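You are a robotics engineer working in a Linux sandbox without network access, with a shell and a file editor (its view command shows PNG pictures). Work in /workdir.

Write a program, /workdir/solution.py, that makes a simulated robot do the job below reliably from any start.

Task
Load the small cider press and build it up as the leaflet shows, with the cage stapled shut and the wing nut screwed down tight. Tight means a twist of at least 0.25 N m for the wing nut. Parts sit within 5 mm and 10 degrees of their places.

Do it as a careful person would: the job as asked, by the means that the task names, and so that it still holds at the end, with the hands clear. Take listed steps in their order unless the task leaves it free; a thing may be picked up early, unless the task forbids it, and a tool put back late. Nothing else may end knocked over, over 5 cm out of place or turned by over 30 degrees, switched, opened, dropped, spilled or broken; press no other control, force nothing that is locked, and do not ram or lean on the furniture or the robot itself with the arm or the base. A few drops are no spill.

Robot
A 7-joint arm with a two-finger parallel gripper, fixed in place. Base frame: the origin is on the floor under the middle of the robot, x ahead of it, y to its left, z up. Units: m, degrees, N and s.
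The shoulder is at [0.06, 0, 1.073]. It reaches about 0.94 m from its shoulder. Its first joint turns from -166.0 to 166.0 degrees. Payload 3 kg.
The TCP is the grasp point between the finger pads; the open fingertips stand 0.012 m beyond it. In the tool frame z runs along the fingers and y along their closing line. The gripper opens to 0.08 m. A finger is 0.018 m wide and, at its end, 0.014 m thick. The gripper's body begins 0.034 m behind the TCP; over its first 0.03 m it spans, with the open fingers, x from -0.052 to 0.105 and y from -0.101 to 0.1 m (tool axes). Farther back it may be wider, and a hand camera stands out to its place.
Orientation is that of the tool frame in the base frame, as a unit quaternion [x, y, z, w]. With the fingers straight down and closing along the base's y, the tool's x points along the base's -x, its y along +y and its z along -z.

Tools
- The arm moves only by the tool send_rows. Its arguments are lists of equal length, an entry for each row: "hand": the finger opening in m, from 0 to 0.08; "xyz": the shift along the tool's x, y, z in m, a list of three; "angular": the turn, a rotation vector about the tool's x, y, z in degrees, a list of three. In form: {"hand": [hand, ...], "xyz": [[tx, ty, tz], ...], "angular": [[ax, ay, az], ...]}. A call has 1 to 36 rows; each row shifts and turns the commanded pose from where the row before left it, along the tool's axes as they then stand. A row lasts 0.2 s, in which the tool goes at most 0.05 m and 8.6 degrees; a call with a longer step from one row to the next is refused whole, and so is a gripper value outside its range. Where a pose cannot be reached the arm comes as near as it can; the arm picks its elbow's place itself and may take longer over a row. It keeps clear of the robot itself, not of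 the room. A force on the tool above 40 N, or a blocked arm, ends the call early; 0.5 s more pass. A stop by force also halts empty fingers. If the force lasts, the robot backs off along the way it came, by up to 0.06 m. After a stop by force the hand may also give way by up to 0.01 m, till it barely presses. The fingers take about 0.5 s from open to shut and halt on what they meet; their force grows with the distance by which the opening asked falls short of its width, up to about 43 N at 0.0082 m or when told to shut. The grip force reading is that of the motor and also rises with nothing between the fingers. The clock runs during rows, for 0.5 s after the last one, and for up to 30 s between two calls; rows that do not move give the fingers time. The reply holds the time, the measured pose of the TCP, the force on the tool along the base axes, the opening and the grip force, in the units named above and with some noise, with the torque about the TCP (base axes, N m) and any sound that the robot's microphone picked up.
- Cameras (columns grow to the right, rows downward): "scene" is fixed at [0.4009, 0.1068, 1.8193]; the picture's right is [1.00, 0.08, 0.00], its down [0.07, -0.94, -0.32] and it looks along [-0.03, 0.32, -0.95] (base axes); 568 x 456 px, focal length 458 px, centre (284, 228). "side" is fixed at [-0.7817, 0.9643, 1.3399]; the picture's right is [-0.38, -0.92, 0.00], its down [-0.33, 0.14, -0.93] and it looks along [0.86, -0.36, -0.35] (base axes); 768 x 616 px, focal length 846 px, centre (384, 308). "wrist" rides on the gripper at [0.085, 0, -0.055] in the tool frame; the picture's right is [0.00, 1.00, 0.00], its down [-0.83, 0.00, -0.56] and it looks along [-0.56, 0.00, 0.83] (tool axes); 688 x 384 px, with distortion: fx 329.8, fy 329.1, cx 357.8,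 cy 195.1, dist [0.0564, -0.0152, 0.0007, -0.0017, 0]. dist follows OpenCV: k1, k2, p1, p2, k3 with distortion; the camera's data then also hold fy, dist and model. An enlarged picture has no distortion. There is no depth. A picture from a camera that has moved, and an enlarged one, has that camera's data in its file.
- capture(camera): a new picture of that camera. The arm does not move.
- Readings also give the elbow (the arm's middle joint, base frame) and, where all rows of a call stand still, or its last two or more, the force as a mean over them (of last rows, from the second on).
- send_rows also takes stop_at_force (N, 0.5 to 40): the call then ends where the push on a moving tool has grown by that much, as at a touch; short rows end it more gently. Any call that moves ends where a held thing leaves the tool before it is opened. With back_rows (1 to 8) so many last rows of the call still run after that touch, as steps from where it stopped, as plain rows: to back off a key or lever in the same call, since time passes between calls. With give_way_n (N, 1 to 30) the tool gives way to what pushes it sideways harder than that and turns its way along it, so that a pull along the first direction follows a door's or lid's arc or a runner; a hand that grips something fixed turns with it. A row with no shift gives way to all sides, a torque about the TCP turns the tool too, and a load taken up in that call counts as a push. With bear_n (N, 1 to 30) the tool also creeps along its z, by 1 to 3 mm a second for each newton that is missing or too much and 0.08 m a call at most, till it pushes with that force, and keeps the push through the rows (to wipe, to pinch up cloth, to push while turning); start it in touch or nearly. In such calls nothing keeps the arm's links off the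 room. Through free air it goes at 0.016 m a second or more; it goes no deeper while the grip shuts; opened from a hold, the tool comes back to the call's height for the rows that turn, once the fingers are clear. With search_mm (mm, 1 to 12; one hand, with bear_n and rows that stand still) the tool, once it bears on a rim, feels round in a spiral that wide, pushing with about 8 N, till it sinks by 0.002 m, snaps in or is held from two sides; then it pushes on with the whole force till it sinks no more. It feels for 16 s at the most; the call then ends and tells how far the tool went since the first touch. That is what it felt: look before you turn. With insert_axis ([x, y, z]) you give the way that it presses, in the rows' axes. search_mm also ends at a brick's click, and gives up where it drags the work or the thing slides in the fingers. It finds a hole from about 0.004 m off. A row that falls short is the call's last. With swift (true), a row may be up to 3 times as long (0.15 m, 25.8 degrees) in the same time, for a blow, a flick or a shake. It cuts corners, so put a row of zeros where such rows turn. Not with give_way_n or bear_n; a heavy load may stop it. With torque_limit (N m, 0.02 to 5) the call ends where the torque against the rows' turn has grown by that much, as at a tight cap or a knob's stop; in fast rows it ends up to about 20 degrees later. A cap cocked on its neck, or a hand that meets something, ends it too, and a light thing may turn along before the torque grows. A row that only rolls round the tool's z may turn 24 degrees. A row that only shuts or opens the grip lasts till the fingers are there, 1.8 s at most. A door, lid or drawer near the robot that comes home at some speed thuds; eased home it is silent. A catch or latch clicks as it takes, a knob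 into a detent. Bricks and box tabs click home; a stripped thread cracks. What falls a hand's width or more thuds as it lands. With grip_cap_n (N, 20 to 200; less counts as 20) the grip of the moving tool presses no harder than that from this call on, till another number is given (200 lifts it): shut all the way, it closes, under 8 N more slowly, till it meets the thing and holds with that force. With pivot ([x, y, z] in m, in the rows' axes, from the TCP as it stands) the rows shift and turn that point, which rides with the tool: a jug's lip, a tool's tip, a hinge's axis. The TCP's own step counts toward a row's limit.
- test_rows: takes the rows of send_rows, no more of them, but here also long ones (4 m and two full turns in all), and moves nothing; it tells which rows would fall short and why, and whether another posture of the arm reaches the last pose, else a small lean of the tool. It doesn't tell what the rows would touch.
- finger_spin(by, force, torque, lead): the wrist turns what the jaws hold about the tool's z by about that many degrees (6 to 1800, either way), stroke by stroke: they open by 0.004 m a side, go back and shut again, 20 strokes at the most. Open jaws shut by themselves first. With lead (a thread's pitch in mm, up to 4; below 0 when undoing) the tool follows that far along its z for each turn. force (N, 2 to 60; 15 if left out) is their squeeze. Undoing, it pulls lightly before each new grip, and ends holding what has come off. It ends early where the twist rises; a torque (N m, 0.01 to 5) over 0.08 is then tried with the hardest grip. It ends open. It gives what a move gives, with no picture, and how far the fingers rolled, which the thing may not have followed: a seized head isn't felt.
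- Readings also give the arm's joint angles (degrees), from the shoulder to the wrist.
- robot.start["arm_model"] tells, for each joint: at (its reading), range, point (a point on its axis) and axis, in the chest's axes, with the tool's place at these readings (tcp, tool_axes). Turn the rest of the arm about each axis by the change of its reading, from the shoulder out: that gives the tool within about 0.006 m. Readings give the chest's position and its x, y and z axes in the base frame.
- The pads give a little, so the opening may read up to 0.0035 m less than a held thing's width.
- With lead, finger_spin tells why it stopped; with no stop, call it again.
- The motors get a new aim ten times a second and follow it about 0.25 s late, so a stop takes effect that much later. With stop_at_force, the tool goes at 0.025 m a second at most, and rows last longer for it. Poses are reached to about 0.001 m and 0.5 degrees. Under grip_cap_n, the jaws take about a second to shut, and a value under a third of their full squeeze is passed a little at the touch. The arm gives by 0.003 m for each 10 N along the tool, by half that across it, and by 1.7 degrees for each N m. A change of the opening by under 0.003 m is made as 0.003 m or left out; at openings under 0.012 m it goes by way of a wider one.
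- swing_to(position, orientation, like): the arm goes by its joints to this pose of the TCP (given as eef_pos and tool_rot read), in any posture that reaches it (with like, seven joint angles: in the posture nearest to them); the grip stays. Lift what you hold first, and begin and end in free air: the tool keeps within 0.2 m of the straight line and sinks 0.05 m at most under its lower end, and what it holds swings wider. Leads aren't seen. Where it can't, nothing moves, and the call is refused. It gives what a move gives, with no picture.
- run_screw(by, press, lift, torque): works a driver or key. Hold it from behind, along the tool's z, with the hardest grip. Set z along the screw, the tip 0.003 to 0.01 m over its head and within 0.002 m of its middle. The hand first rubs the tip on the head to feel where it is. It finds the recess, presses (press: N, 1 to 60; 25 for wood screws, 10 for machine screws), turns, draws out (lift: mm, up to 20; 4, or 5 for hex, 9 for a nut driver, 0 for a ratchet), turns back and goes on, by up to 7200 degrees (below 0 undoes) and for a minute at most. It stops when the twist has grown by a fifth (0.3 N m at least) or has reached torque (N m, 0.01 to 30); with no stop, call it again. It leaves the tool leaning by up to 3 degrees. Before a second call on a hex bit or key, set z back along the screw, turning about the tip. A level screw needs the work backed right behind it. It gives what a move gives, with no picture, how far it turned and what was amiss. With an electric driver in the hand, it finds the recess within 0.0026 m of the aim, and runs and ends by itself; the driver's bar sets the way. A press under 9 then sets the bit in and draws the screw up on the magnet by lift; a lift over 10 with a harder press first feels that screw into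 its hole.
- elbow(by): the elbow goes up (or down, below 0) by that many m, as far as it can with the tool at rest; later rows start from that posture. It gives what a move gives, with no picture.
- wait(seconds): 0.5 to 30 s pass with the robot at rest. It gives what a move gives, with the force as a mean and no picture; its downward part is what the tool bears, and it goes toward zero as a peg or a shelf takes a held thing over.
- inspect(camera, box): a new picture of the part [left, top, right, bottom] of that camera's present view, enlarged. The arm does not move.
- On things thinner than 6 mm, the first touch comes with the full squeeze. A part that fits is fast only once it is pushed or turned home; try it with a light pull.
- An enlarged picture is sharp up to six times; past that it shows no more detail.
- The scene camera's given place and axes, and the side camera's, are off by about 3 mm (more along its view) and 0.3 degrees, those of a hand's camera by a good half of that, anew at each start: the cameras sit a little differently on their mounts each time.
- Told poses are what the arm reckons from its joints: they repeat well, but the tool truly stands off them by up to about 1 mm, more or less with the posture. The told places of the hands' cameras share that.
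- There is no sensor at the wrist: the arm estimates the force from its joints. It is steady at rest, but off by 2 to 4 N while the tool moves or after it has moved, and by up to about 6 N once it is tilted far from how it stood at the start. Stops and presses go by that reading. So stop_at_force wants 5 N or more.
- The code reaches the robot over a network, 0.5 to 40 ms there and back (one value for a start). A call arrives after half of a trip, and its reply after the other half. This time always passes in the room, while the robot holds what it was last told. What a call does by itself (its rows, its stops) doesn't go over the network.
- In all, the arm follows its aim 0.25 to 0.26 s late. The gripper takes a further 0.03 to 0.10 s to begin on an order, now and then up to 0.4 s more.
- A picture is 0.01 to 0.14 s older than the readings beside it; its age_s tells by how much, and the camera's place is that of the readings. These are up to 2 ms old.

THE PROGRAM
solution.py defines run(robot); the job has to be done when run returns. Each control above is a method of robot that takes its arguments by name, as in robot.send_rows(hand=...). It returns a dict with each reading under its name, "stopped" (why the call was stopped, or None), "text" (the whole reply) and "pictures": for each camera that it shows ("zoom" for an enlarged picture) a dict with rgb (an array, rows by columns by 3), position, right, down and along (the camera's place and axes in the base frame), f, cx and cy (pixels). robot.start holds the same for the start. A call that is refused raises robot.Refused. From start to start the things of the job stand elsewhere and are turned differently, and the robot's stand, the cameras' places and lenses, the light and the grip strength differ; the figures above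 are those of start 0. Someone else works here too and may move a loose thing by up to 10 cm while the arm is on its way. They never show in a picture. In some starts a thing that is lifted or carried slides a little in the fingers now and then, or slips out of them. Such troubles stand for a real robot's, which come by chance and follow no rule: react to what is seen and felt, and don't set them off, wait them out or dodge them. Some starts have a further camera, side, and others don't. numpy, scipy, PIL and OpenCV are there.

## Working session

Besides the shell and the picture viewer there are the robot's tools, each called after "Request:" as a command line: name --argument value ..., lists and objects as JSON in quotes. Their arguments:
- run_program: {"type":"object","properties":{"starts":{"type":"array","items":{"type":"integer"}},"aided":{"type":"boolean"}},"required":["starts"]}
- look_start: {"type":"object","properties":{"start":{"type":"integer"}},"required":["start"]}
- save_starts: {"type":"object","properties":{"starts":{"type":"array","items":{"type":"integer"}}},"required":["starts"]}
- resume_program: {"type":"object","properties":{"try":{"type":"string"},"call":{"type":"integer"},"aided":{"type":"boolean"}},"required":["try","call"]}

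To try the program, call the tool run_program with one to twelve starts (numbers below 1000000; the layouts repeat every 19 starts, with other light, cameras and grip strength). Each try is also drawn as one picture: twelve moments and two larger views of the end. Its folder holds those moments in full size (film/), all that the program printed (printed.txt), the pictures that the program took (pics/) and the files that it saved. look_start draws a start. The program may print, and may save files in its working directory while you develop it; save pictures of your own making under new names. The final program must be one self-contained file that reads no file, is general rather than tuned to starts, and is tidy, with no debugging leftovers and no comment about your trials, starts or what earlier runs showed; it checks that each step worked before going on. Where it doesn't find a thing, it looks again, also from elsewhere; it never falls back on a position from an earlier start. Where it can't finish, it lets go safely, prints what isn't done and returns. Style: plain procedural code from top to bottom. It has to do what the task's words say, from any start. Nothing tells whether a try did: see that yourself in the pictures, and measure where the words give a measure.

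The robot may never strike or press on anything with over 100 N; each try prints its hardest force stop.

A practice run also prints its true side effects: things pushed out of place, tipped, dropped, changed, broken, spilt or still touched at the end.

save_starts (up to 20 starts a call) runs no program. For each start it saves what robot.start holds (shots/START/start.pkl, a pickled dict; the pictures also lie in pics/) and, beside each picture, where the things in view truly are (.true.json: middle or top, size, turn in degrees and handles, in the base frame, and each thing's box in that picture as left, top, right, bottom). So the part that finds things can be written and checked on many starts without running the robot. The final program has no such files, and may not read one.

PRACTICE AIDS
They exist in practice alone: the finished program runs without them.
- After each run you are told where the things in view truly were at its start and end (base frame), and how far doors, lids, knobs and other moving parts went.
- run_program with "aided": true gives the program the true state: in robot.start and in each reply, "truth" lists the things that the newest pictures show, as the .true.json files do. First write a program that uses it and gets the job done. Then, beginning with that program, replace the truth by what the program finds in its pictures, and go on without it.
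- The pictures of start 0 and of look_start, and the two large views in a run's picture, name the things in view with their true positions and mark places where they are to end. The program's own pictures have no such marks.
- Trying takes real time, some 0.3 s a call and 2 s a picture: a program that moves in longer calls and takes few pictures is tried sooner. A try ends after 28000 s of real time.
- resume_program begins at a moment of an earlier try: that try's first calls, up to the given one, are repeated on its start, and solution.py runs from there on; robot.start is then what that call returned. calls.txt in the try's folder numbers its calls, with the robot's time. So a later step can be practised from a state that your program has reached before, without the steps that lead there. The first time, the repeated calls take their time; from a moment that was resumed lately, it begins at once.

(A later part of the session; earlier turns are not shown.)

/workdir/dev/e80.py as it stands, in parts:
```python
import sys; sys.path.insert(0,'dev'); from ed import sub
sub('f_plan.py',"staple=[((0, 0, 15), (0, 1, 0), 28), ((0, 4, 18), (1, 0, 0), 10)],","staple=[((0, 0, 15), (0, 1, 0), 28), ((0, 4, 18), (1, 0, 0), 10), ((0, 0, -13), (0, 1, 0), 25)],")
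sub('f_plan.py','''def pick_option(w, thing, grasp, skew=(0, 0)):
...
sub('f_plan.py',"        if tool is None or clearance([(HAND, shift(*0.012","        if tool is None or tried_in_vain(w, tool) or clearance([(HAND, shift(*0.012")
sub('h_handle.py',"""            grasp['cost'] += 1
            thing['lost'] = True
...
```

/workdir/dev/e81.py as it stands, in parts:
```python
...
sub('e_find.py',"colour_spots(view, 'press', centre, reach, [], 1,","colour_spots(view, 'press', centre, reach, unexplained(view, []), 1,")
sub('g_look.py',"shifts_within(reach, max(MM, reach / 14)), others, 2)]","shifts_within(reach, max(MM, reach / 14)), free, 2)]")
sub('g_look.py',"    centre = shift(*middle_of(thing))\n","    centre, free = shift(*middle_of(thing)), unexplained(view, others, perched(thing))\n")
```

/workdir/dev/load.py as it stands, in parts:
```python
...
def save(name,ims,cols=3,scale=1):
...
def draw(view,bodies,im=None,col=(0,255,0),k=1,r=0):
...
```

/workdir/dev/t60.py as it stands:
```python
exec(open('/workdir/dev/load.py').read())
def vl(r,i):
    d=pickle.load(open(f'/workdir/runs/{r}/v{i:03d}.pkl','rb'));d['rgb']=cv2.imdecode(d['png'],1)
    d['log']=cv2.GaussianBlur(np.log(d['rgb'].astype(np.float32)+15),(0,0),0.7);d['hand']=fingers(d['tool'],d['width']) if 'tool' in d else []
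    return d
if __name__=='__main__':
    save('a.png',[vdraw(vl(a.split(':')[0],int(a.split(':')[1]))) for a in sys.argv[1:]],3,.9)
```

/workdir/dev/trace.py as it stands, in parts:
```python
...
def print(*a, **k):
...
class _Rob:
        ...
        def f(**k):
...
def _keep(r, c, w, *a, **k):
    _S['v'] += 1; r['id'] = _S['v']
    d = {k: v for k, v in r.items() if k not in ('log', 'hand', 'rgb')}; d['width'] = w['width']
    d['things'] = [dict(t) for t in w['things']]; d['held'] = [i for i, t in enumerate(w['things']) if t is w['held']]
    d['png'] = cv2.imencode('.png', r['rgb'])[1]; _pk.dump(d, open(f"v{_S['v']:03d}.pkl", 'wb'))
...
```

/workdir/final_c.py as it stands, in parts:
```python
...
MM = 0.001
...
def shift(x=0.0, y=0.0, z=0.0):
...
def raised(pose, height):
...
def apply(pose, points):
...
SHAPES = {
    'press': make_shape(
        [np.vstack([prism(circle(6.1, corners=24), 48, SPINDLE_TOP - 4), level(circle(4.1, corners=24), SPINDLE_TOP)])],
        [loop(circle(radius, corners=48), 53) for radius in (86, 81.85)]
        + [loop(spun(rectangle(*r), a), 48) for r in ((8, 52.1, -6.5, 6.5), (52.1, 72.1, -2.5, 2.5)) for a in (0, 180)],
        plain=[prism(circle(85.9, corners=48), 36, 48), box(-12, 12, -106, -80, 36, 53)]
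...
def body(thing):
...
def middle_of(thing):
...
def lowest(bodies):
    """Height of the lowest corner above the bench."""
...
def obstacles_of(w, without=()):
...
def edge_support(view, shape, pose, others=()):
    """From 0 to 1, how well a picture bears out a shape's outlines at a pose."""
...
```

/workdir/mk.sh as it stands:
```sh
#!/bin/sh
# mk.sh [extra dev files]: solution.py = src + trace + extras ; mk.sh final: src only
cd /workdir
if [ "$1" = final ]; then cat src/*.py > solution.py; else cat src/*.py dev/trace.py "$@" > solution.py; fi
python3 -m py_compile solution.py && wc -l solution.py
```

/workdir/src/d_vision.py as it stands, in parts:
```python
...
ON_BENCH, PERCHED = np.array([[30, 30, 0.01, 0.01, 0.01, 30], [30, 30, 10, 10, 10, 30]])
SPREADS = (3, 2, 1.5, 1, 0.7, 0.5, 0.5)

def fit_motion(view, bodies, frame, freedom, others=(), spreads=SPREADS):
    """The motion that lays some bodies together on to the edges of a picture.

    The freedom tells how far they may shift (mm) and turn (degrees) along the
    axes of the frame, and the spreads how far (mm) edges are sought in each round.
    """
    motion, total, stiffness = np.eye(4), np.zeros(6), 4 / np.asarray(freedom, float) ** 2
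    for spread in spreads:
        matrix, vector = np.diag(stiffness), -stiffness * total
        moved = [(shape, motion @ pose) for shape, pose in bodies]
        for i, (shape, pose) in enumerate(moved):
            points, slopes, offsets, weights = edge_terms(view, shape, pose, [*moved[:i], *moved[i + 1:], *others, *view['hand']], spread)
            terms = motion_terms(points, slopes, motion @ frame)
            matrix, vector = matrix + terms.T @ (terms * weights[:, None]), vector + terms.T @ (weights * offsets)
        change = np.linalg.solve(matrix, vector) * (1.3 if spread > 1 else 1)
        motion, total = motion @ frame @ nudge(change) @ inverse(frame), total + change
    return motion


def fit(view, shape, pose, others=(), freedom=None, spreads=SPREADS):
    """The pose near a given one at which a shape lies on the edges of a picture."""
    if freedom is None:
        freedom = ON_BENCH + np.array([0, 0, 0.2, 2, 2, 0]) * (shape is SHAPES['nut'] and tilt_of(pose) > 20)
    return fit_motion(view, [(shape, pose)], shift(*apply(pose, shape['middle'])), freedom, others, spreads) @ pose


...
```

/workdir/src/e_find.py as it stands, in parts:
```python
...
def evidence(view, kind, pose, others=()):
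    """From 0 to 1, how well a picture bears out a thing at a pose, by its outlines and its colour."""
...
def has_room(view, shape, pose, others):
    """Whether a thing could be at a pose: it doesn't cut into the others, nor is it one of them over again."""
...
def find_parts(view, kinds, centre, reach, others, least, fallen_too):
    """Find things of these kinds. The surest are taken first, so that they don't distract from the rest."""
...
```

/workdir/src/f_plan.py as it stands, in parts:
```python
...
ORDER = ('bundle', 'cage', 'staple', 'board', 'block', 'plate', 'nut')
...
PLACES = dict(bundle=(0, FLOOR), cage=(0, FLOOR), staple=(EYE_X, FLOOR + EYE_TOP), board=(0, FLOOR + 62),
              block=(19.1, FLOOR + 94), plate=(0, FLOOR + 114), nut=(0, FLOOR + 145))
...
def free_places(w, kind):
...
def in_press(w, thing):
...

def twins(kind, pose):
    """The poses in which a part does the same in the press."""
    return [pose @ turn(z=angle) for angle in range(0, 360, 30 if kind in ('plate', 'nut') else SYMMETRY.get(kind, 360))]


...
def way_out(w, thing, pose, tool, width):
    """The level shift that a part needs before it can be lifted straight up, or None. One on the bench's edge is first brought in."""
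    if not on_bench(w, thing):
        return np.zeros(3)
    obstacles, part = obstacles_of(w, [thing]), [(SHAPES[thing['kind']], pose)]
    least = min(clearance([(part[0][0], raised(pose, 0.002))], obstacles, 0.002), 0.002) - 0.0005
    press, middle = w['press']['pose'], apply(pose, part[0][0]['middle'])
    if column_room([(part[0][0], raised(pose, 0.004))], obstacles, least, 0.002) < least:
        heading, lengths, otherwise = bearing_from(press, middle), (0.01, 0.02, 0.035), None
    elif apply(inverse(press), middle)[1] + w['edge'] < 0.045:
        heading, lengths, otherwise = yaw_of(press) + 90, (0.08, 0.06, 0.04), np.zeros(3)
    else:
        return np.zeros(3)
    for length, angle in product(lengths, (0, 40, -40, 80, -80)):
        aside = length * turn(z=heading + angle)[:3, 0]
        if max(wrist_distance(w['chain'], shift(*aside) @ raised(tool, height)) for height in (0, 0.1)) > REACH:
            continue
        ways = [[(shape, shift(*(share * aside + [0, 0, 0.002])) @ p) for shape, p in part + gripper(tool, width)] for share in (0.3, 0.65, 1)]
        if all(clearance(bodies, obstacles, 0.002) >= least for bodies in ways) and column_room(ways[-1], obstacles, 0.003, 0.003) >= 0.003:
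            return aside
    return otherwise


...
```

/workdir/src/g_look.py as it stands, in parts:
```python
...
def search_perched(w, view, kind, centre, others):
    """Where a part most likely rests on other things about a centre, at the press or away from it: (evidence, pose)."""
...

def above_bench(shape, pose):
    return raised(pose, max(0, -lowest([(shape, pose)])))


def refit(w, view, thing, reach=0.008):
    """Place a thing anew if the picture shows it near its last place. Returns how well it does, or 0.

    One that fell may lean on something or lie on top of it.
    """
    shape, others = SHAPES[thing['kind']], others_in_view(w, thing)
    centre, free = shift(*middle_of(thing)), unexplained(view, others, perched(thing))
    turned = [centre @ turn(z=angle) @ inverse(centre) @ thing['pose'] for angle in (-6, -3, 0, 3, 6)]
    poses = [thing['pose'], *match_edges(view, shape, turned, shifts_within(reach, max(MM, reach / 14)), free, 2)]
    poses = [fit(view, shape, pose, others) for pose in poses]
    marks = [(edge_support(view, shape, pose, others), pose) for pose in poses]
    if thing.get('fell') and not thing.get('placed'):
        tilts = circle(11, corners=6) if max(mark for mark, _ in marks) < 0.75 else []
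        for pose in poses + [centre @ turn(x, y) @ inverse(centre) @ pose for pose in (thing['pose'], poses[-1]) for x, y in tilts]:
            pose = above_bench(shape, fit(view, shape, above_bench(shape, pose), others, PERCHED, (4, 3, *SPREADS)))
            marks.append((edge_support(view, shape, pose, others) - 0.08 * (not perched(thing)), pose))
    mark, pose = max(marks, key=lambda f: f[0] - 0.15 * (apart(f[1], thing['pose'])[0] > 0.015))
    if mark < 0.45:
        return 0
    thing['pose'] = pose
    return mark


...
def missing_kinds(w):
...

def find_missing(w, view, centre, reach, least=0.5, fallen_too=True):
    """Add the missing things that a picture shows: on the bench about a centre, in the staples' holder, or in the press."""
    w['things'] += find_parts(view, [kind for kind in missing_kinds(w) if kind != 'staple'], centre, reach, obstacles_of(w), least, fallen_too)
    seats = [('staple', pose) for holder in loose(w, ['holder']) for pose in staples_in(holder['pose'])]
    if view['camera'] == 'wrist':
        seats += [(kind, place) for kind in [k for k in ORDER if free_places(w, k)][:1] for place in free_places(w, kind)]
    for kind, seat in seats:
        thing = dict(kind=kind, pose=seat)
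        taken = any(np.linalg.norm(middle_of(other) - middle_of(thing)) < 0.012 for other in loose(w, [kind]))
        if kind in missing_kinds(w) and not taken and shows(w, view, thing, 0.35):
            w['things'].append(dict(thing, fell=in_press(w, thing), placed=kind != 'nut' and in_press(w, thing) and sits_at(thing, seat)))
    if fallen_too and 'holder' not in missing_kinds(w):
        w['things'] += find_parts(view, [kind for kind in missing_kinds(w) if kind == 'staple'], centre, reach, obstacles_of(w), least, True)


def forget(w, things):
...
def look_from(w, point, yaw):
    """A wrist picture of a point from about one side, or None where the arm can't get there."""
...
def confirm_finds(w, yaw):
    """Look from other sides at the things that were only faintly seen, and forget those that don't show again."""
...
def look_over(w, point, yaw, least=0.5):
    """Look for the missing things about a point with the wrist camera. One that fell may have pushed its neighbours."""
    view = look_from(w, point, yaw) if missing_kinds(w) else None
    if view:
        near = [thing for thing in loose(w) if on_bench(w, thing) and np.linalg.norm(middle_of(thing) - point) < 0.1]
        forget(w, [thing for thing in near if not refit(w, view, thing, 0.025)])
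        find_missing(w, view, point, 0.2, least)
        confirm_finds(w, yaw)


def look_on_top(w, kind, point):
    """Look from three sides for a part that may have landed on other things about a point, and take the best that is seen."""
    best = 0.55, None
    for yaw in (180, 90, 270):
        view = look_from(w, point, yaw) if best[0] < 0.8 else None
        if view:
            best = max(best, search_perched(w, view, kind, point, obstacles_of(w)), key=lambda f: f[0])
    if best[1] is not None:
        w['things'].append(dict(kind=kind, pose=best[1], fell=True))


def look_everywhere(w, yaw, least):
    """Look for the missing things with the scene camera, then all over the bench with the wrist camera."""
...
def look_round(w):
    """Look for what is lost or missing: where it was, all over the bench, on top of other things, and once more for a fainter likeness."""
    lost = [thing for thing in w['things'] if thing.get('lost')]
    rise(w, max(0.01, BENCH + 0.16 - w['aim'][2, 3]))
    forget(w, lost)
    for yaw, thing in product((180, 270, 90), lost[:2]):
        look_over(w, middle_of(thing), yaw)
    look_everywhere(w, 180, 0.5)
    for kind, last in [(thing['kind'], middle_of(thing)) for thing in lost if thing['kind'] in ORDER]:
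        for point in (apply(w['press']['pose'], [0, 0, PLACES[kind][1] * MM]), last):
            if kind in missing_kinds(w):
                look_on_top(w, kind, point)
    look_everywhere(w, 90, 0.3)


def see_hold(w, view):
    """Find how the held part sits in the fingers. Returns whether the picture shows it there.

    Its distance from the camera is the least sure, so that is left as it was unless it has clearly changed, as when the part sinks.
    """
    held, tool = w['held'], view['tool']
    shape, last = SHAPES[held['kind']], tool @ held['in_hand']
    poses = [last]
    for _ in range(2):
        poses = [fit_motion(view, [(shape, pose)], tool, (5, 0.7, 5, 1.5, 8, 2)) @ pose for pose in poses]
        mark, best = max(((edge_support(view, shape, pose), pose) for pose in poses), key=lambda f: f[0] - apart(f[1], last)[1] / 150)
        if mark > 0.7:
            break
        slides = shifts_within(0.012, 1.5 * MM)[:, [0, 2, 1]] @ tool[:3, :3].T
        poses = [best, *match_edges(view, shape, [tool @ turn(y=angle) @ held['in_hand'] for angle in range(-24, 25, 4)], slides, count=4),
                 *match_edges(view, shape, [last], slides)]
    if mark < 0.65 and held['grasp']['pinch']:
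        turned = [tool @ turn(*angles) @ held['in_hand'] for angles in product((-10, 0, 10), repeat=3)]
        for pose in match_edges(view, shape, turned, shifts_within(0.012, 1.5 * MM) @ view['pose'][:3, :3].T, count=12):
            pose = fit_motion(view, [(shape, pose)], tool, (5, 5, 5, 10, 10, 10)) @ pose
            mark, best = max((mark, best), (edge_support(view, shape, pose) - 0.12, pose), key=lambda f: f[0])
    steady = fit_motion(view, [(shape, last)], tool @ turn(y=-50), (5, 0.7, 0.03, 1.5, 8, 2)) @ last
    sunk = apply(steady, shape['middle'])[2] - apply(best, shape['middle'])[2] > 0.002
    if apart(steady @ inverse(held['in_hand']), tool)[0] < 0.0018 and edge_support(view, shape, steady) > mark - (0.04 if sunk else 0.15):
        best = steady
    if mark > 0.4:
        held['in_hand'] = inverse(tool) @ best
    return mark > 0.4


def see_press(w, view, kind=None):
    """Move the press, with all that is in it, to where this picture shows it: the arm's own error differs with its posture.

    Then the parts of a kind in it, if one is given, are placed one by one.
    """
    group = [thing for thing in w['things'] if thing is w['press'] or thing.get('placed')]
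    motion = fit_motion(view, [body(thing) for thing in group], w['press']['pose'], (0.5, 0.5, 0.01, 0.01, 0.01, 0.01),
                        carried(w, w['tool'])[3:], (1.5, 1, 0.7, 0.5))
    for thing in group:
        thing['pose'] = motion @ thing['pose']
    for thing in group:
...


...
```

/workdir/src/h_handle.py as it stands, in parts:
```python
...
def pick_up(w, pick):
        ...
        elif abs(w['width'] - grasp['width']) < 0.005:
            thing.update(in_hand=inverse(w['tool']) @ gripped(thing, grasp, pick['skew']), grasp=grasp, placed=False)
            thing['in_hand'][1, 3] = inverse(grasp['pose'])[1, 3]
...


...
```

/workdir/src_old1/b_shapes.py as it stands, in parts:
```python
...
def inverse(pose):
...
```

View /workdir/a.png

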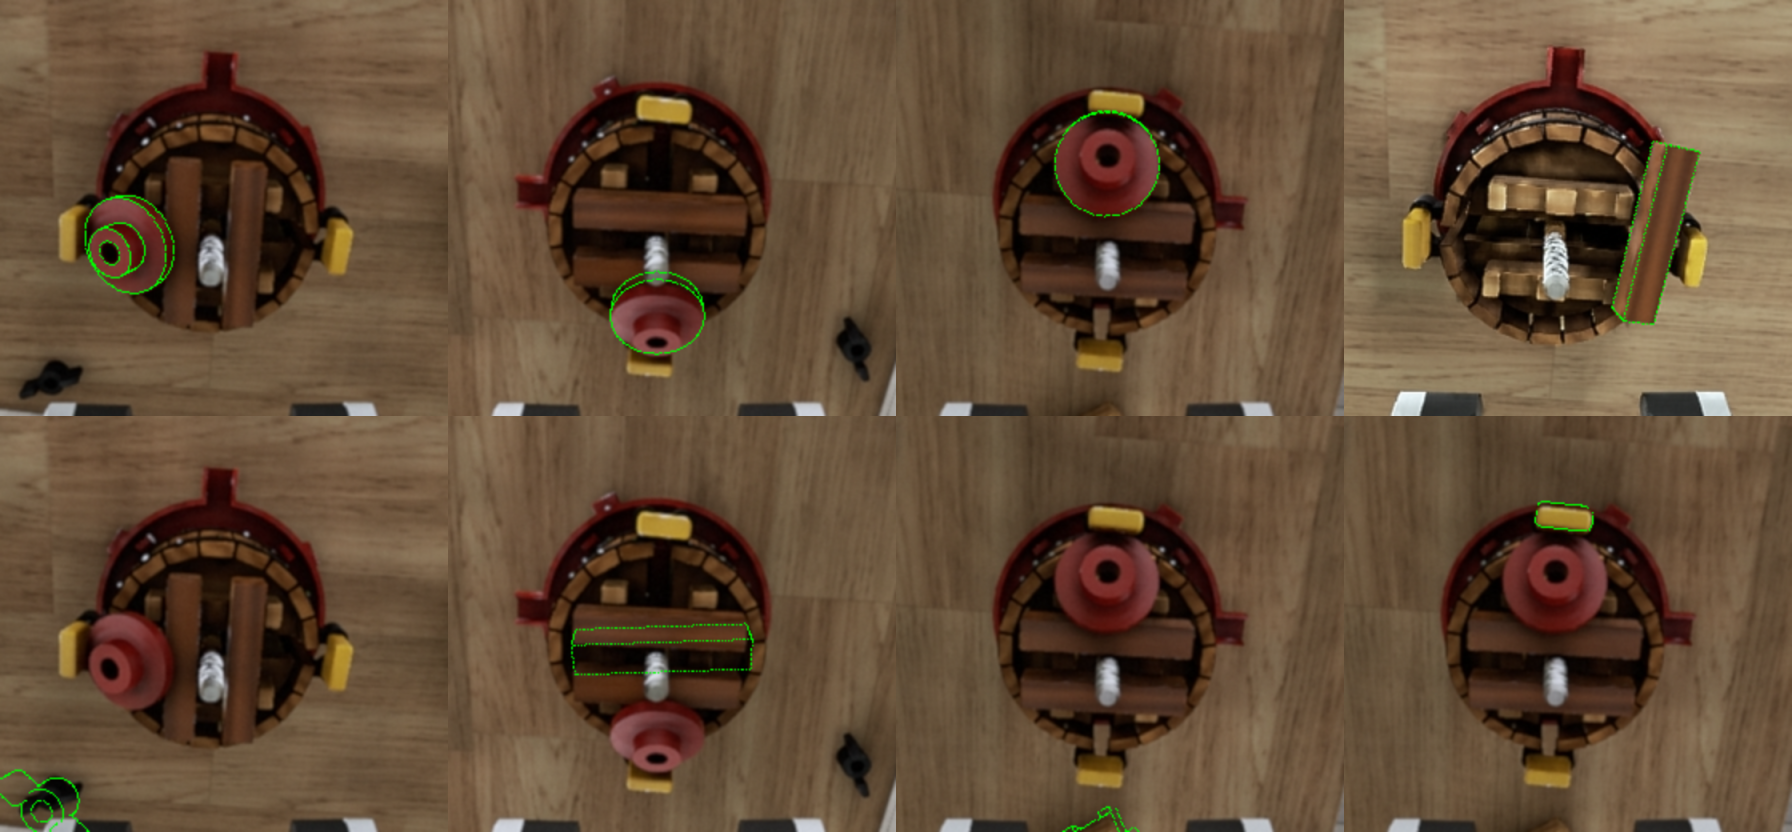

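```bash
cd /workdir && export OMP_NUM_THREADS=1 OPENBLAS_NUM_THREADS=1 && cat > dev/e82.py <<'E'
import sys; sys.path.insert(0,'dev'); from ed import sub
sub('d_vision.py','''def fit_motion(view, bodies, frame, freedom, others=(), spreads=SPREADS):
    """The motion that lays some bodies together on to the edges of a picture.
''','''def fit_motion(views, bodies, frame, freedom, others=(), spreads=SPREADS):
    """The motion that lays some bodies together on to the edges of some pictures.
''')
sub('d_vision.py',"        for i, (shape, pose) in enumerate(moved):\n","        for view, (i, (shape, pose)) in product(views, enumerate(moved)):\n")
sub('d_vision.py',"""    return fit_motion(view, [(shape, pose)], shift(*apply(pose, shape['middle'])), freedom, others, spreads) @ pose
""","""    return fit_motion([view], [(shape, pose)], shift(*apply(pose, shape['middle'])), freedom, others, spreads) @ pose


def above_bench(shape, pose):
    return raised(pose, max(0, -lowest([(shape, pose)])))


def fit_perched(views, shape, pose, others):
    \"\"\"The same for a shape that may lean on other things or lie on them, by pictures from several sides.\"\"\"
    pose = above_bench(shape, pose)
    return above_bench(shape, fit_motion(views, [(shape, pose)], shift(*apply(pose, shape['middle'])), PERCHED, others, (4, 3, *SPREADS)) @ pose)
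""")
sub('g_look.py','''def above_bench(shape, pose):
    return raised(pose, max(0, -lowest([(shape, pose)])))


''','')
sub('g_look.py',"""    One that fell may lean on something or lie on top of it.
""","""    One that fell may lean on something or lie on top of it, which earlier pictures of it help to tell.
""")
sub('g_look.py',"""            pose = above_bench(shape, fit(view, shape, above_bench(shape, pose), others, PERCHED, (4, 3, *SPREADS)))
""","""            pose = fit_perched([view, *thing.get('views', [])], shape, pose, others)
""")
sub('g_look.py',"fit_motion(view, [(shape, pose)], tool, (5, 0.7","fit_motion([view], [(shape, pose)], tool, (5, 0.7")
sub('g_look.py',"fit_motion(view, [(shape, pose)], tool, (5, 5","fit_motion([view], [(shape, pose)], tool, (5, 5")
sub('g_look.py',"fit_motion(view, [(shape, last)]","fit_motion([view], [(shape, last)]")
sub('g_look.py',"fit_motion(view, [body(thing)","fit_motion([view], [body(thing)")
sub('g_look.py',"""        seats += [(kind, place) for kind in [k for k in ORDER if free_places(w, k)][:1] for place in free_places(w, kind)]
""","""        seats += [(kind, twin) for kind in [k for k in ORDER if free_places(w, k)][:1] for place in free_places(w, kind)
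                  for twin in twins(kind, place)[:6 if kind == 'nut' else 1]]
""")
sub('g_look.py','''    """Look for the missing things about a point with the wrist camera. One that fell may have pushed its neighbours."""''',
'''    """Look for the missing things about a point with the wrist camera, and return its picture. One that fell may have pushed its neighbours."""''')
sub('g_look.py','''        find_missing(w, view, point, 0.2, least)
        confirm_finds(w, yaw)
''','''        find_missing(w, view, point, 0.2, least)
        confirm_finds(w, yaw)
    return view
''')
sub('g_look.py','''def look_on_top(w, kind, point):
    """Look from three sides for a part that may have landed on other things about a point, and take the best that is seen."""
    best = 0.55, None
    for yaw in (180, 90, 270):
        view = look_from(w, point, yaw) if best[0] < 0.8 else None
        if view:
            best = max(best, search_perched(w, view, kind, point, obstacles_of(w)), key=lambda f: f[0])
    if best[1] is not None:
        w['things'].append(dict(kind=kind, pose=best[1], fell=True))
''','''def look_on_top(w, kind, point, least):
    """Look from three sides for a part that may have landed on other things about a point, and take what best suits all the pictures."""
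    views = [look_over(w, point, yaw) for yaw in (180, 90, 270) if kind in missing_kinds(w)]
    views, shape, others, best = list(filter(None, views)), SHAPES[kind], obstacles_of(w), (least, None)
    for view in views if kind in missing_kinds(w) else []:
        pose = search_perched(w, view, kind, point, others)[1]
        if pose is not None:
            pose = fit_perched(views, shape, fit_perched(views, shape, pose, others), others)
            mark = np.mean([evidence(other_view, kind, pose, others) for other_view in views])
            best = max(best, (mark * has_room(view, shape, raised(pose, 0.003), others), pose), key=lambda f: f[0])
    if best[1] is not None:
        w['things'].append(dict(kind=kind, pose=best[1], fell=True, views=views))
''')
sub('g_look.py','''    forget(w, lost)
    for yaw, thing in product((180, 270, 90), lost[:2]):
        look_over(w, middle_of(thing), yaw)
    look_everywhere(w, 180, 0.5)
    for kind, last in [(thing['kind'], middle_of(thing)) for thing in lost if thing['kind'] in ORDER]:
        for point in (apply(w['press']['pose'], [0, 0, PLACES[kind][1] * MM]), last):
            if kind in missing_kinds(w):
                look_on_top(w, kind, point)
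''','''    forget(w, lost)
    parts = [(thing, apply(w['press']['pose'], [0, 0, PLACES[thing['kind']][1] * MM])) for thing in lost if thing['kind'] in ORDER]
    for thing, top in parts:
        if in_press(w, thing):
            look_on_top(w, thing['kind'], top, 0.6)
    for yaw, thing in product((180, 270, 90), lost[:2]):
        look_over(w, middle_of(thing), yaw)
    look_everywhere(w, 180, 0.5)
    for thing, top in parts:
        look_on_top(w, thing['kind'], top, 0.45)
        look_on_top(w, thing['kind'], middle_of(thing), 0.45)
''')
sub('g_look.py',"""    w['things'] += find_parts(view, [kind for kind in missing_kinds(w) if kind != 'staple'], centre, reach, obstacles_of(w), least, fallen_too)
""","""    add_finds(w, find_parts(view, [kind for kind in missing_kinds(w) if kind != 'staple'], centre, reach, obstacles_of(w), least, fallen_too))
""")
sub('g_look.py',"""        w['things'] += find_parts(view, [kind for kind in missing_kinds(w) if kind == 'staple'], centre, reach, obstacles_of(w), least, True)
""","""        add_finds(w, find_parts(view, [kind for kind in missing_kinds(w) if kind == 'staple'], centre, reach, obstacles_of(w), least, True))
""")
sub('g_look.py','''def find_missing(''','''def inside_edge(w, point):
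    """How far a point lies behind the bench's front edge."""
    return apply(inverse(w['press']['pose']), point)[1] + w['edge']


def add_finds(w, things):
    w['things'] += [thing for thing in things if inside_edge(w, middle_of(thing)) > -0.015]


def find_missing(''')
sub('h_handle.py',"grasp=grasp, placed=False)","grasp=grasp, placed=False, views=[])")
E
python3 dev/e82.py; sed -i "s/d\['things'\] = \[dict(t) for t in w\['things'\]\]/d['things'] = [dict(t, views=[]) for t in w['things']]/" dev/trace.py
cat > dev/t71.py <<'E'
exec(open('/workdir/dev/t60.py').read().split("if __name__")[0])
import time
ims=[]
for a in sys.argv[1:]:
    r,ids,kind=a.split(':');V=[vl(r,int(i)) for i in ids.split(',')];th=[t for t in V[0]['things']];w=dict(things=list(th),press=th[0],held=None)
    it=iter(V);look_over=lambda *a:next(it,None);missing_kinds=lambda w:[kind]
    t0=time.time();c=apply(th[0]['pose'],[0,0,PLACES[kind][1]*MM])
    look_on_top(w,kind,c,0.05);p=w['things'][-1]['pose'] if len(w['things'])>len(th) else None
    print(a,p is not None and ([round(evidence(v,kind,p,[body(t) for t in th]),2) for v in V],(apply(inverse(th[0]['pose'])@p,SHAPES[kind]['middle'])/MM).round(),(-p[2,:3]).round(2)),round(time.time()-t0))
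    for v in V:
        im=v['rgb'] if p is None else draw(v,[(SHAPES[kind],p)])
        ims.append(cv2.resize(im[40:300,220:500],None,fx=1.3,fy=1.3))
save('a.png',ims,6,.8)
E
python3 dev/t71.py 075_start7:81,82,83:plate 075_start7:81,82,83:block 075_start7:81,82,83:staple 075_start7:81,82,83:nut
```

```text
075_start7:81,82,83:plate ([np.float32(0.6), np.float32(0.38), np.float32(0.58)], array([ 51.,   3., 157.]), array([ 0.29, -0.34, -0.89])) 24
075_start7:81,82,83:block ([0.49, 0.53, np.float32(0.26)], array([-24., -11., 175.]), array([ 0.38, -0.13, -0.92])) 25
075_start7:81,82,83:staple False 21
075_start7:81,82,83:nut ([np.float32(0.0), np.float32(0.01), np.float32(0.39)], array([  52., -136.,  226.]), array([-0.36, -0.08, -0.93])) 32
```

View /workdir/a.png

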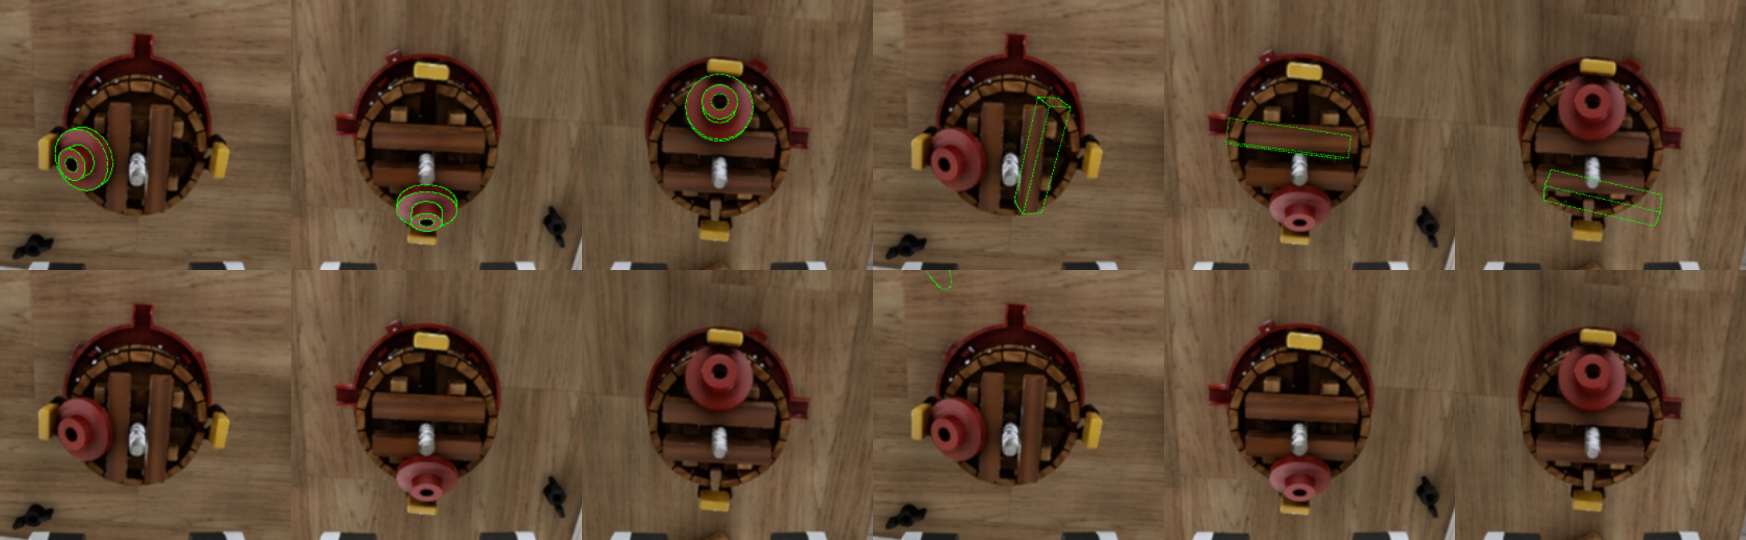

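```bash
cd /workdir && export OMP_NUM_THREADS=1 OPENBLAS_NUM_THREADS=1 && cat > dev/e83.py <<'E'
import sys; sys.path.insert(0,'dev'); from ed import sub
sub('g_look.py','''        pose = search_perched(w, view, kind, point, others)[1]
        if pose is not None:
''','''        found, pose = search_perched(w, view, kind, point, others)
        if found > 0.35:
''')
sub('g_look.py',"np.mean([evidence(other_view, kind, pose, others) for other_view in views])","np.mean([edge_support(other_view, shape, pose, others) for other_view in views])")
E
python3 dev/e83.py; sed -i 's/round(evidence(v,kind,p,/round(edge_support(v,SHAPES[kind],p,/' dev/t71.py; python3 dev/t71.py 075_start7:81,82,83:plate 075_start7:81,82,83:block 075_start7:81,82,83:board 075_start7:81,82,83:cage 075_start4:106,107,110:block 075_start4:106,107,110:board
```

```text
075_start7:81,82,83:plate ([0.82, 0.79, 0.74], array([ 51.,   3., 157.]), array([ 0.29, -0.34, -0.89])) 24
075_start7:81,82,83:block ([0.43, 0.43, 0.54], array([ 10.,   2., 167.]), array([-0.19, -0.17, -0.97])) 24
075_start7:81,82,83:board ([0.47, 0.1, 0.25], array([-184.,   -8.,  124.]), array([-0.19, -0.88,  0.44])) 91
075_start7:81,82,83:cage False 142
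075_start4:106,107,110:block ([0.56, 0.73, 0.66], array([-52., -13., 152.]), array([ 0.13,  0.24, -0.96])) 22
075_start4:106,107,110:board False 86
```

```bash
cd /workdir && export OMP_NUM_THREADS=1 OPENBLAS_NUM_THREADS=1 && cat > dev/e84.py <<'E'
import sys; sys.path.insert(0,'dev'); from ed import sub
sub('g_look.py',"look_on_top(w, thing['kind'], top, 0.6)","look_on_top(w, thing['kind'], top, 0.65)")
sub('g_look.py',"look_on_top(w, thing['kind'], top, 0.45)","look_on_top(w, thing['kind'], top, 0.55)")
sub('g_look.py',"middle_of(thing), 0.45)","middle_of(thing), 0.55)")
sub('g_look.py',"""        found, pose = search_perched(w, view, kind, point, others)
""","""        found, pose = search_perched(w, view, kind, point, others) if best[0] < 0.75 else (0, None)
""")
sub('f_plan.py',"""def twins(kind, pose):""",'''def inside_edge(w, point):
    """How far a point lies behind the bench's front edge."""
    return apply(inverse(w['press']['pose']), point)[1] + w['edge']


def twins(kind, pose):''')
sub('g_look.py','''def inside_edge(w, point):
    """How far a point lies behind the bench's front edge."""
    return apply(inverse(w['press']['pose']), point)[1] + w['edge']


''','')
sub('f_plan.py',"elif apply(inverse(press), middle)[1] + w['edge'] < 0.045:","elif inside_edge(w, middle) < 0.045:")
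E
python3 dev/e84.py; head -3 dev/p_*.py; cat > dev/p_nob.py <<'E'

SLIP_P = 0.4
SLIP_KINDS = ORDER[1:]
E
./mk.sh dev/p_nob.py dev/x_slip.py; sed -n '/^def look_on_top/,/^def see_hold/p' src/g_look.py
```

```text
==> dev/p_all.py <==

SLIP_P = 0.45

==> dev/p_board.py <==
LAB=[('board',(0,.73,.68))]*4

==> dev/p_late.py <==

SLIP_P = 0.4
SLIP_KINDS = ('board', 'block', 'plate', 'nut')

==> dev/p_mid.py <==

SLIP_P = 0.4
SLIP_KINDS = ('staple', 'board', 'block', 'plate', 'nut', 'cage')
2370 solution.py
def look_on_top(w, kind, point, least):
    """Look from three sides for a part that may have landed on other things about a point, and take what best suits all the pictures."""
    views = [look_over(w, point, yaw) for yaw in (180, 90, 270) if kind in missing_kinds(w)]
    views, shape, others, best = list(filter(None, views)), SHAPES[kind], obstacles_of(w), (least, None)
    for view in views if kind in missing_kinds(w) else []:
        found, pose = search_perched(w, view, kind, point, others) if best[0] < 0.75 else (0, None)
        if found > 0.35:
            pose = fit_perched(views, shape, fit_perched(views, shape, pose, others), others)
            mark = np.mean([edge_support(other_view, shape, pose, others) for other_view in views])
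            best = max(best, (mark * has_room(view, shape, raised(pose, 0.003), others), pose), key=lambda f: f[0])
    if best[1] is not None:
        w['things'].append(dict(kind=kind, pose=best[1], fell=True, views=views))


def look_everywhere(w, yaw, least):
    """Look for the missing things with the scene camera, then all over the bench with the wrist camera."""
    if missing_kinds(w):
        find_missing(w, bench_view(w), w['press']['pose'][:3, 3], 0.62, least)
        confirm_finds(w, yaw + 90)
    for x, y in product((0, 0.3, -0.3), (0, -0.2, 0.2)):
        look_over(w, apply(w['press']['pose'], [x, y, 0]), yaw, max(least, 0.4))


def look_round(w):
    """Look for what is lost or missing: where it was, all over the bench, on top of other things, and once more for a fainter likeness."""
    lost = [thing for thing in w['things'] if thing.get('lost')]
    rise(w, max(0.01, BENCH + 0.16 - w['aim'][2, 3]))
    forget(w, lost)
    parts = [(thing, apply(w['press']['pose'], [0, 0, PLACES[thing['kind']][1] * MM])) for thing in lost if thing['kind'] in ORDER]
    for thing, top in parts:
        if in_press(w, thing):
            look_on_top(w, thing['kind'], top, 0.65)
    for yaw, thing in product((180, 270, 90), lost[:2]):
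        look_over(w, middle_of(thing), yaw)
    look_everywhere(w, 180, 0.5)
    for thing, top in parts:
        look_on_top(w, thing['kind'], top, 0.55)
        look_on_top(w, thing['kind'], middle_of(thing), 0.55)
    look_everywhere(w, 90, 0.3)


def see_hold(w, view):
```

```bash
cd /workdir && export OMP_NUM_THREADS=1 OPENBLAS_NUM_THREADS=1 && cat > dev/t72.py <<'E'
exec(open('/workdir/dev/load.py').read())
R=[]
for d in sorted(glob.glob('/workdir/runs/0[4-7]*_start*')):
    f=sorted(glob.glob(d+'/w0*.pkl'))
    if f:
        w=pickle.load(open(f[0],'rb'))
        if 'edge' in w: R.append((round(w['edge'],3),round(min(inside_edge(w,middle_of(t)) for t in w['things']),3)))
R=np.array(R);print(len(R),np.unique(R[:,0],return_counts=True),R[:,1].min())
E
python3 dev/t72.py
```

```text
72 (array([0.236, 0.238, 0.24 , 0.242, 0.244]), array([13, 38, 14,  4,  3])) 0.025
```

Request:
run_program --starts '[3,4,7,12,15,9]'

```text
start 3: the program ran to its end; ended at 1922 s after 1023 calls; force stops 0; side effects: tp staple0 was dropped, not set down; tp plate was dropped, not set down; tp board0 was dropped, not set down; picture: runs/076_start3/film.png
truly, at the start (base frame, m): pulp bundle middle [0.399, 0.218, 0.771], turned -14.0 degrees; cage half middle [0.47, 0.591, 0.786], turned 173.0 degrees; cage staple middle [0.22, 0.505, 0.767], turned -32.0 degrees; half-moon board middle [0.355, 0.74, 0.758], turned -59.0 degrees; press block middle [0.116, 0.565, 0.75], turned 39.0 degrees; pulp bundle middle [0.607, 0.145, 0.771], turned -115.0 degrees; cage half middle [0.762, 0.279, 0.786], turned -123.0 degrees; cage staple middle [0.25, 0.552, 0.767], turned -32.0 degrees; half-moon board middle [0.627, 0.447, 0.758], turned -2.0 degrees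; press block middle [0.57, 0.274, 0.75], turned -169.0 degrees; pressure plate middle [0.795, 0.136, 0.75], turned 83.0 degrees; wing nut middle [0.66, 0.049, 0.755], turned -6.0 degrees; staple block middle [0.235, 0.529, 0.753], turned -32.0 degrees
truly, at the end (base frame, m): pulp bundle middle [0.481, 0.411, 0.815], turned -44.0 degrees; cage half middle [0.438, 0.363, 0.83], turned 135.0 degrees; cage staple middle [0.408, 0.441, 0.871], turned -45.0 degrees; half-moon board middle [0.536, 0.596, 0.758], turned 25.0 degrees; press block middle [0.476, 0.38, 0.877], turned 143.0 degrees; pulp bundle middle [0.437, 0.366, 0.815], turned 133.0 degrees; cage half middle [0.485, 0.41, 0.83], turned -45.0 degrees; cage staple middle [0.515, 0.333, 0.871], turned -44.0 degrees; half-moon board middle [0.439, 0.365, 0.864], turned 134.0 degrees; press block middle [0.451, 0.401, 0.881], turned -51.0 degrees; pressure plate middle [0.459, 0.389, 0.91], turned 94.0 degrees; wing nut middle [0.46, 0.389, 0.944], turned -16.0 degrees; staple block middle [0.235, 0.529, 0.753], turned -32.0 degrees; leaflet middle [0.752, 0.599, 0.873], turned -44.0 degrees
The press is built up and the wing nut is tight.

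start 4: the program ran to its end; ended at 1136 s after 801 calls; force stops 1, the hardest at 58 N; side effects: none; picture: runs/076_start4/film.png
truly, at the start (base frame, m): pulp bundle middle [0.036, 0.595, 0.771], turned 132.0 degrees; cage half middle [0.337, 0.651, 0.786], turned 148.0 degrees; cage staple middle [0.163, 0.577, 0.767], turned -25.0 degrees; half-moon board middle [0.449, 0.558, 0.758], turned 62.0 degrees; press block middle [0.209, 0.454, 0.75], turned -78.0 degrees; pulp bundle middle [0.328, 0.292, 0.771], turned 115.0 degrees; cage half middle [0.596, 0.353, 0.786], turned 127.0 degrees; cage staple middle [0.187, 0.628, 0.767], turned -25.0 degrees; half-moon board middle [0.639, 0.017, 0.758], turned -154.0 degrees; press block middle [0.481, 0.167, 0.75], turned 177.0 degrees; pressure plate middle [0.748, 0.075, 0.75], turned 44.0 degrees; wing nut middle [0.713, 0.234, 0.755], turned 108.0 degrees
truly, at the end (base frame, m): pulp bundle middle [0.404, 0.402, 0.815], turned 134.0 degrees; cage half middle [0.402, 0.399, 0.83], turned 135.0 degrees; cage staple middle [0.373, 0.475, 0.876], turned -56.0 degrees; half-moon board middle [0.452, 0.441, 0.864], turned -47.0 degrees; press block middle [0.446, 0.41, 0.89], turned 135.0 degrees; pulp bundle middle [0.449, 0.443, 0.815], turned -44.0 degrees; cage half middle [0.452, 0.445, 0.832], turned -44.0 degrees; cage staple middle [0.482, 0.369, 0.872], turned -52.0 degrees; half-moon board middle [0.408, 0.397, 0.864], turned 145.0 degrees; press block middle [0.412, 0.434, 0.891], turned 141.0 degrees; pressure plate middle [0.425, 0.424, 0.912], turned 49.0 degrees; wing nut middle [0.424, 0.424, 0.944], turned 137.0 degrees; leaflet middle [0.624, 0.7, 0.873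], turned -44.0 degrees; staple block middle [0.175, 0.602, 0.753], turned -25.0 degrees
The press is built up and the wing nut is tight.

start 7: the program ran to its end; ended at 1239 s after 766 calls; force stops 0; side effects: tp staple0 was dropped, not set down; tp staple1 was dropped, not set down; tp plate was dropped, not set down; picture: runs/076_start7/film.png
truly, at the start (base frame, m): pulp bundle middle [0.293, 0.429, 0.771], turned 150.0 degrees; cage half middle [0.554, 0.575, 0.786], turned -47.0 degrees; cage staple middle [0.284, 0.623, 0.767], turned -10.0 degrees; half-moon board middle [0.189, 0.746, 0.758], turned -117.0 degrees; press block middle [0.082, 0.637, 0.75], turned -128.0 degrees; pulp bundle middle [0.519, 0.189, 0.771], turned 124.0 degrees; cage half middle [0.662, 0.385, 0.786], turned -37.0 degrees; cage staple middle [0.294, 0.678, 0.767], turned -10.0 degrees; half-moon board middle [0.574, 0.307, 0.758], turned -77.0 degrees; press block middle [0.378, 0.309, 0.75], turned 46.0 degrees; pressure plate middle [0.764, 0.18, 0.75], turned 123.0 degrees; wing nut middle [0.689, 0.498, 0.755], turned -24.0 degrees; staple block middle [0.289, 0.651, 0.753], turned -10.0 degrees
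truly, at the end (base frame, m): pulp bundle middle [0.482, 0.482, 0.815], turned -45.0 degrees; cage half middle [0.483, 0.485, 0.83], turned -45.0 degrees; cage staple middle [0.512, 0.405, 0.871], turned 135.0 degrees; half-moon board middle [0.438, 0.438, 0.864], turned 135.0 degrees; press block middle [0.447, 0.474, 0.888], turned -44.0 degrees; pulp bundle middle [0.438, 0.437, 0.815], turned 135.0 degrees; cage half middle [0.434, 0.435, 0.83], turned 134.0 degrees; cage staple middle [0.407, 0.514, 0.871], turned 134.0 degrees; half-moon board middle [0.482, 0.483, 0.864], turned -45.0 degrees; press block middle [0.474, 0.447, 0.888], turned -45.0 degrees; pressure plate middle [0.461, 0.459, 0.908], turned -21.0 degrees; wing nut middle [0.46, 0.46, 0.944], turned -16.0 degrees; staple block middle [0.292, 0.651, 0.753], turned -11.0 degrees; leaflet middle [0.72, 0.68, 0.873], turned -49.0 degrees
The press is built up and the wing nut is tight.

start 12: the program ran to its end; ended at 657 s after 454 calls; force stops 0; side effects: tp nut was dropped, not set down; tp board1 was dropped, not set down; tp staple0 was dropped, not set down; picture: runs/076_start12/film.png
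truly, at the start (base frame, m): pulp bundle middle [0.246, 0.452, 0.771], turned 155.0 degrees; cage half middle [0.342, 0.731, 0.786], turned -149.0 degrees; cage staple middle [0.112, 0.734, 0.767], turned -7.0 degrees; half-moon board middle [0.409, 0.615, 0.758], turned 134.0 degrees; press block middle [0.155, 0.53, 0.75], turned -61.0 degrees; pulp bundle middle [0.505, 0.288, 0.771], turned 97.0 degrees; cage half middle [0.714, 0.392, 0.786], turned 96.0 degrees; cage staple middle [0.118, 0.789, 0.767], turned -7.0 degrees; half-moon board middle [0.744, 0.1, 0.758], turned -152.0 degrees; press block middle [0.569, 0.339, 0.75], turned 41.0 degrees; pressure plate middle [0.577, 0.101, 0.75], turned -138.0 degrees; wing nut middle [0.624, 0.21, 0.755], turned -88.0 degrees
truly, at the end (base frame, m): pulp bundle middle [0.402, 0.473, 0.815], turned 135.0 degrees; cage half middle [0.449, 0.52, 0.83], turned -44.0 degrees; cage staple middle [0.479, 0.442, 0.871], turned 134.0 degrees; half-moon board middle [0.447, 0.518, 0.864], turned -45.0 degrees; press block middle [0.412, 0.509, 0.888], turned -44.0 degrees; pulp bundle middle [0.445, 0.516, 0.815], turned -44.0 degrees; cage half middle [0.4, 0.47, 0.83], turned 136.0 degrees; cage staple middle [0.37, 0.547, 0.871], turned 135.0 degrees; half-moon board middle [0.402, 0.472, 0.864], turned 135.0 degrees; press block middle [0.439, 0.482, 0.888], turned 136.0 degrees; pressure plate middle [0.425, 0.495, 0.908], turned -151.0 degrees; wing nut middle [0.424, 0.495, 0.944], turned -134.0 degrees; leaflet middle [0.636, 0.774, 0.873], turned -41.0 degrees
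The press is built up and the wing nut is tight.

start 15: the program ran to its end; ended at 777 s after 417 calls; force stops 0; side effects: none; picture: runs/076_start15/film.png
truly, at the start (base frame, m): pulp bundle middle [0.165, 0.557, 0.771], turned 38.0 degrees; cage half middle [0.336, 0.6, 0.786], turned -140.0 degrees; cage staple middle [0.14, 0.67, 0.767], turned -15.0 degrees; half-moon board middle [0.401, 0.528, 0.758], turned -139.0 degrees; press block middle [0.012, 0.635, 0.75], turned -66.0 degrees; pulp bundle middle [0.43, 0.219, 0.771], turned 100.0 degrees; cage half middle [0.547, 0.362, 0.786], turned 61.0 degrees; cage staple middle [0.154, 0.724, 0.767], turned -15.0 degrees; half-moon board middle [0.568, 0.17, 0.758], turned 52.0 degrees; press block middle [0.63, 0.05, 0.75], turned 25.0 degrees; pressure plate middle [0.808, 0.202, 0.75], turned 64.0 degrees; wing nut middle [0.682, 0.21, 0.755], turned 163.0 degrees
truly, at the end (base frame, m): pulp bundle middle [0.413, 0.406, 0.815], turned -45.0 degrees; cage half middle [0.234, 0.563, 0.786], turned 156.0 degrees; cage staple middle [0.14, 0.67, 0.767], turned -15.0 degrees; half-moon board middle [0.401, 0.528, 0.758], turned -139.0 degrees; press block middle [0.012, 0.635, 0.75], turned -66.0 degrees; pulp bundle middle [0.37, 0.365, 0.815], turned 134.0 degrees; cage half middle [0.373, 0.411, 0.833], turned -149.0 degrees; cage staple middle [0.154, 0.724, 0.767], turned -15.0 degrees; half-moon board middle [0.568, 0.17, 0.758], turned 52.0 degrees; press block middle [0.63, 0.05, 0.75], turned 25.0 degrees; pressure plate middle [0.808, 0.202, 0.75], turned 64.0 degrees; wing nut middle [0.682, 0.21, 0.755], turned 163.0 degrees; staple block middle [0.147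, 0.697, 0.753], turned -15.0 degrees; leaflet middle [0.603, 0.679, 0.873], turned -41.0 degrees
Not done: a cage cannot be set down. Still to be fitted: cage, staple, board, block, plate, nut.

start 9: the program ran to its end; ended at 913 s after 632 calls; force stops 0; side effects: none; picture: runs/076_start9/film.png
truly, at the start (base frame, m): pulp bundle middle [0.542, 0.254, 0.771], turned 71.0 degrees; cage half middle [0.84, 0.387, 0.786], turned -31.0 degrees; cage staple middle [0.618, 0.45, 0.767], turned -103.0 degrees; half-moon board middle [0.868, 0.215, 0.758], turned -136.0 degrees; press block middle [0.667, 0.211, 0.75], turned -83.0 degrees; pulp bundle middle [0.625, -0.129, 0.771], turned -123.0 degrees; cage half middle [0.844, 0.032, 0.786], turned -122.0 degrees; cage staple middle [0.673, 0.437, 0.767], turned -103.0 degrees; half-moon board middle [0.61, -0.285, 0.758], turned -39.0 degrees; press block middle [0.581, 0.106, 0.75], turned 113.0 degrees; pressure plate middle [0.786, -0.355, 0.75], turned 161.0 degrees; wing nut middle [0.81, -0.148, 0.755], turned -53.0 degrees
truly, at the end (base frame, m): pulp bundle middle [0.669, 0.05, 0.815], turned 90.0 degrees; cage half middle [0.736, 0.05, 0.83], turned -90.0 degrees; cage staple middle [0.7, 0.126, 0.871], turned 89.0 degrees; half-moon board middle [0.668, 0.051, 0.864], turned 90.0 degrees; press block middle [0.7, 0.071, 0.888], turned -91.0 degrees; pulp bundle middle [0.732, 0.05, 0.815], turned -90.0 degrees; cage half middle [0.665, 0.05, 0.83], turned 90.0 degrees; cage staple middle [0.701, -0.026, 0.871], turned 90.0 degrees; half-moon board middle [0.733, 0.05, 0.864], turned -90.0 degrees; press block middle [0.697, 0.03, 0.888], turned 88.0 degrees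; pressure plate middle [0.7, 0.05, 0.908], turned 157.0 degrees; wing nut middle [0.7, 0.05, 0.944], turned -59.0 degrees; leaflet middle [1.05, 0.055, 0.873], turned -93.0 degrees
The press is built up and the wing nut is tight.
```

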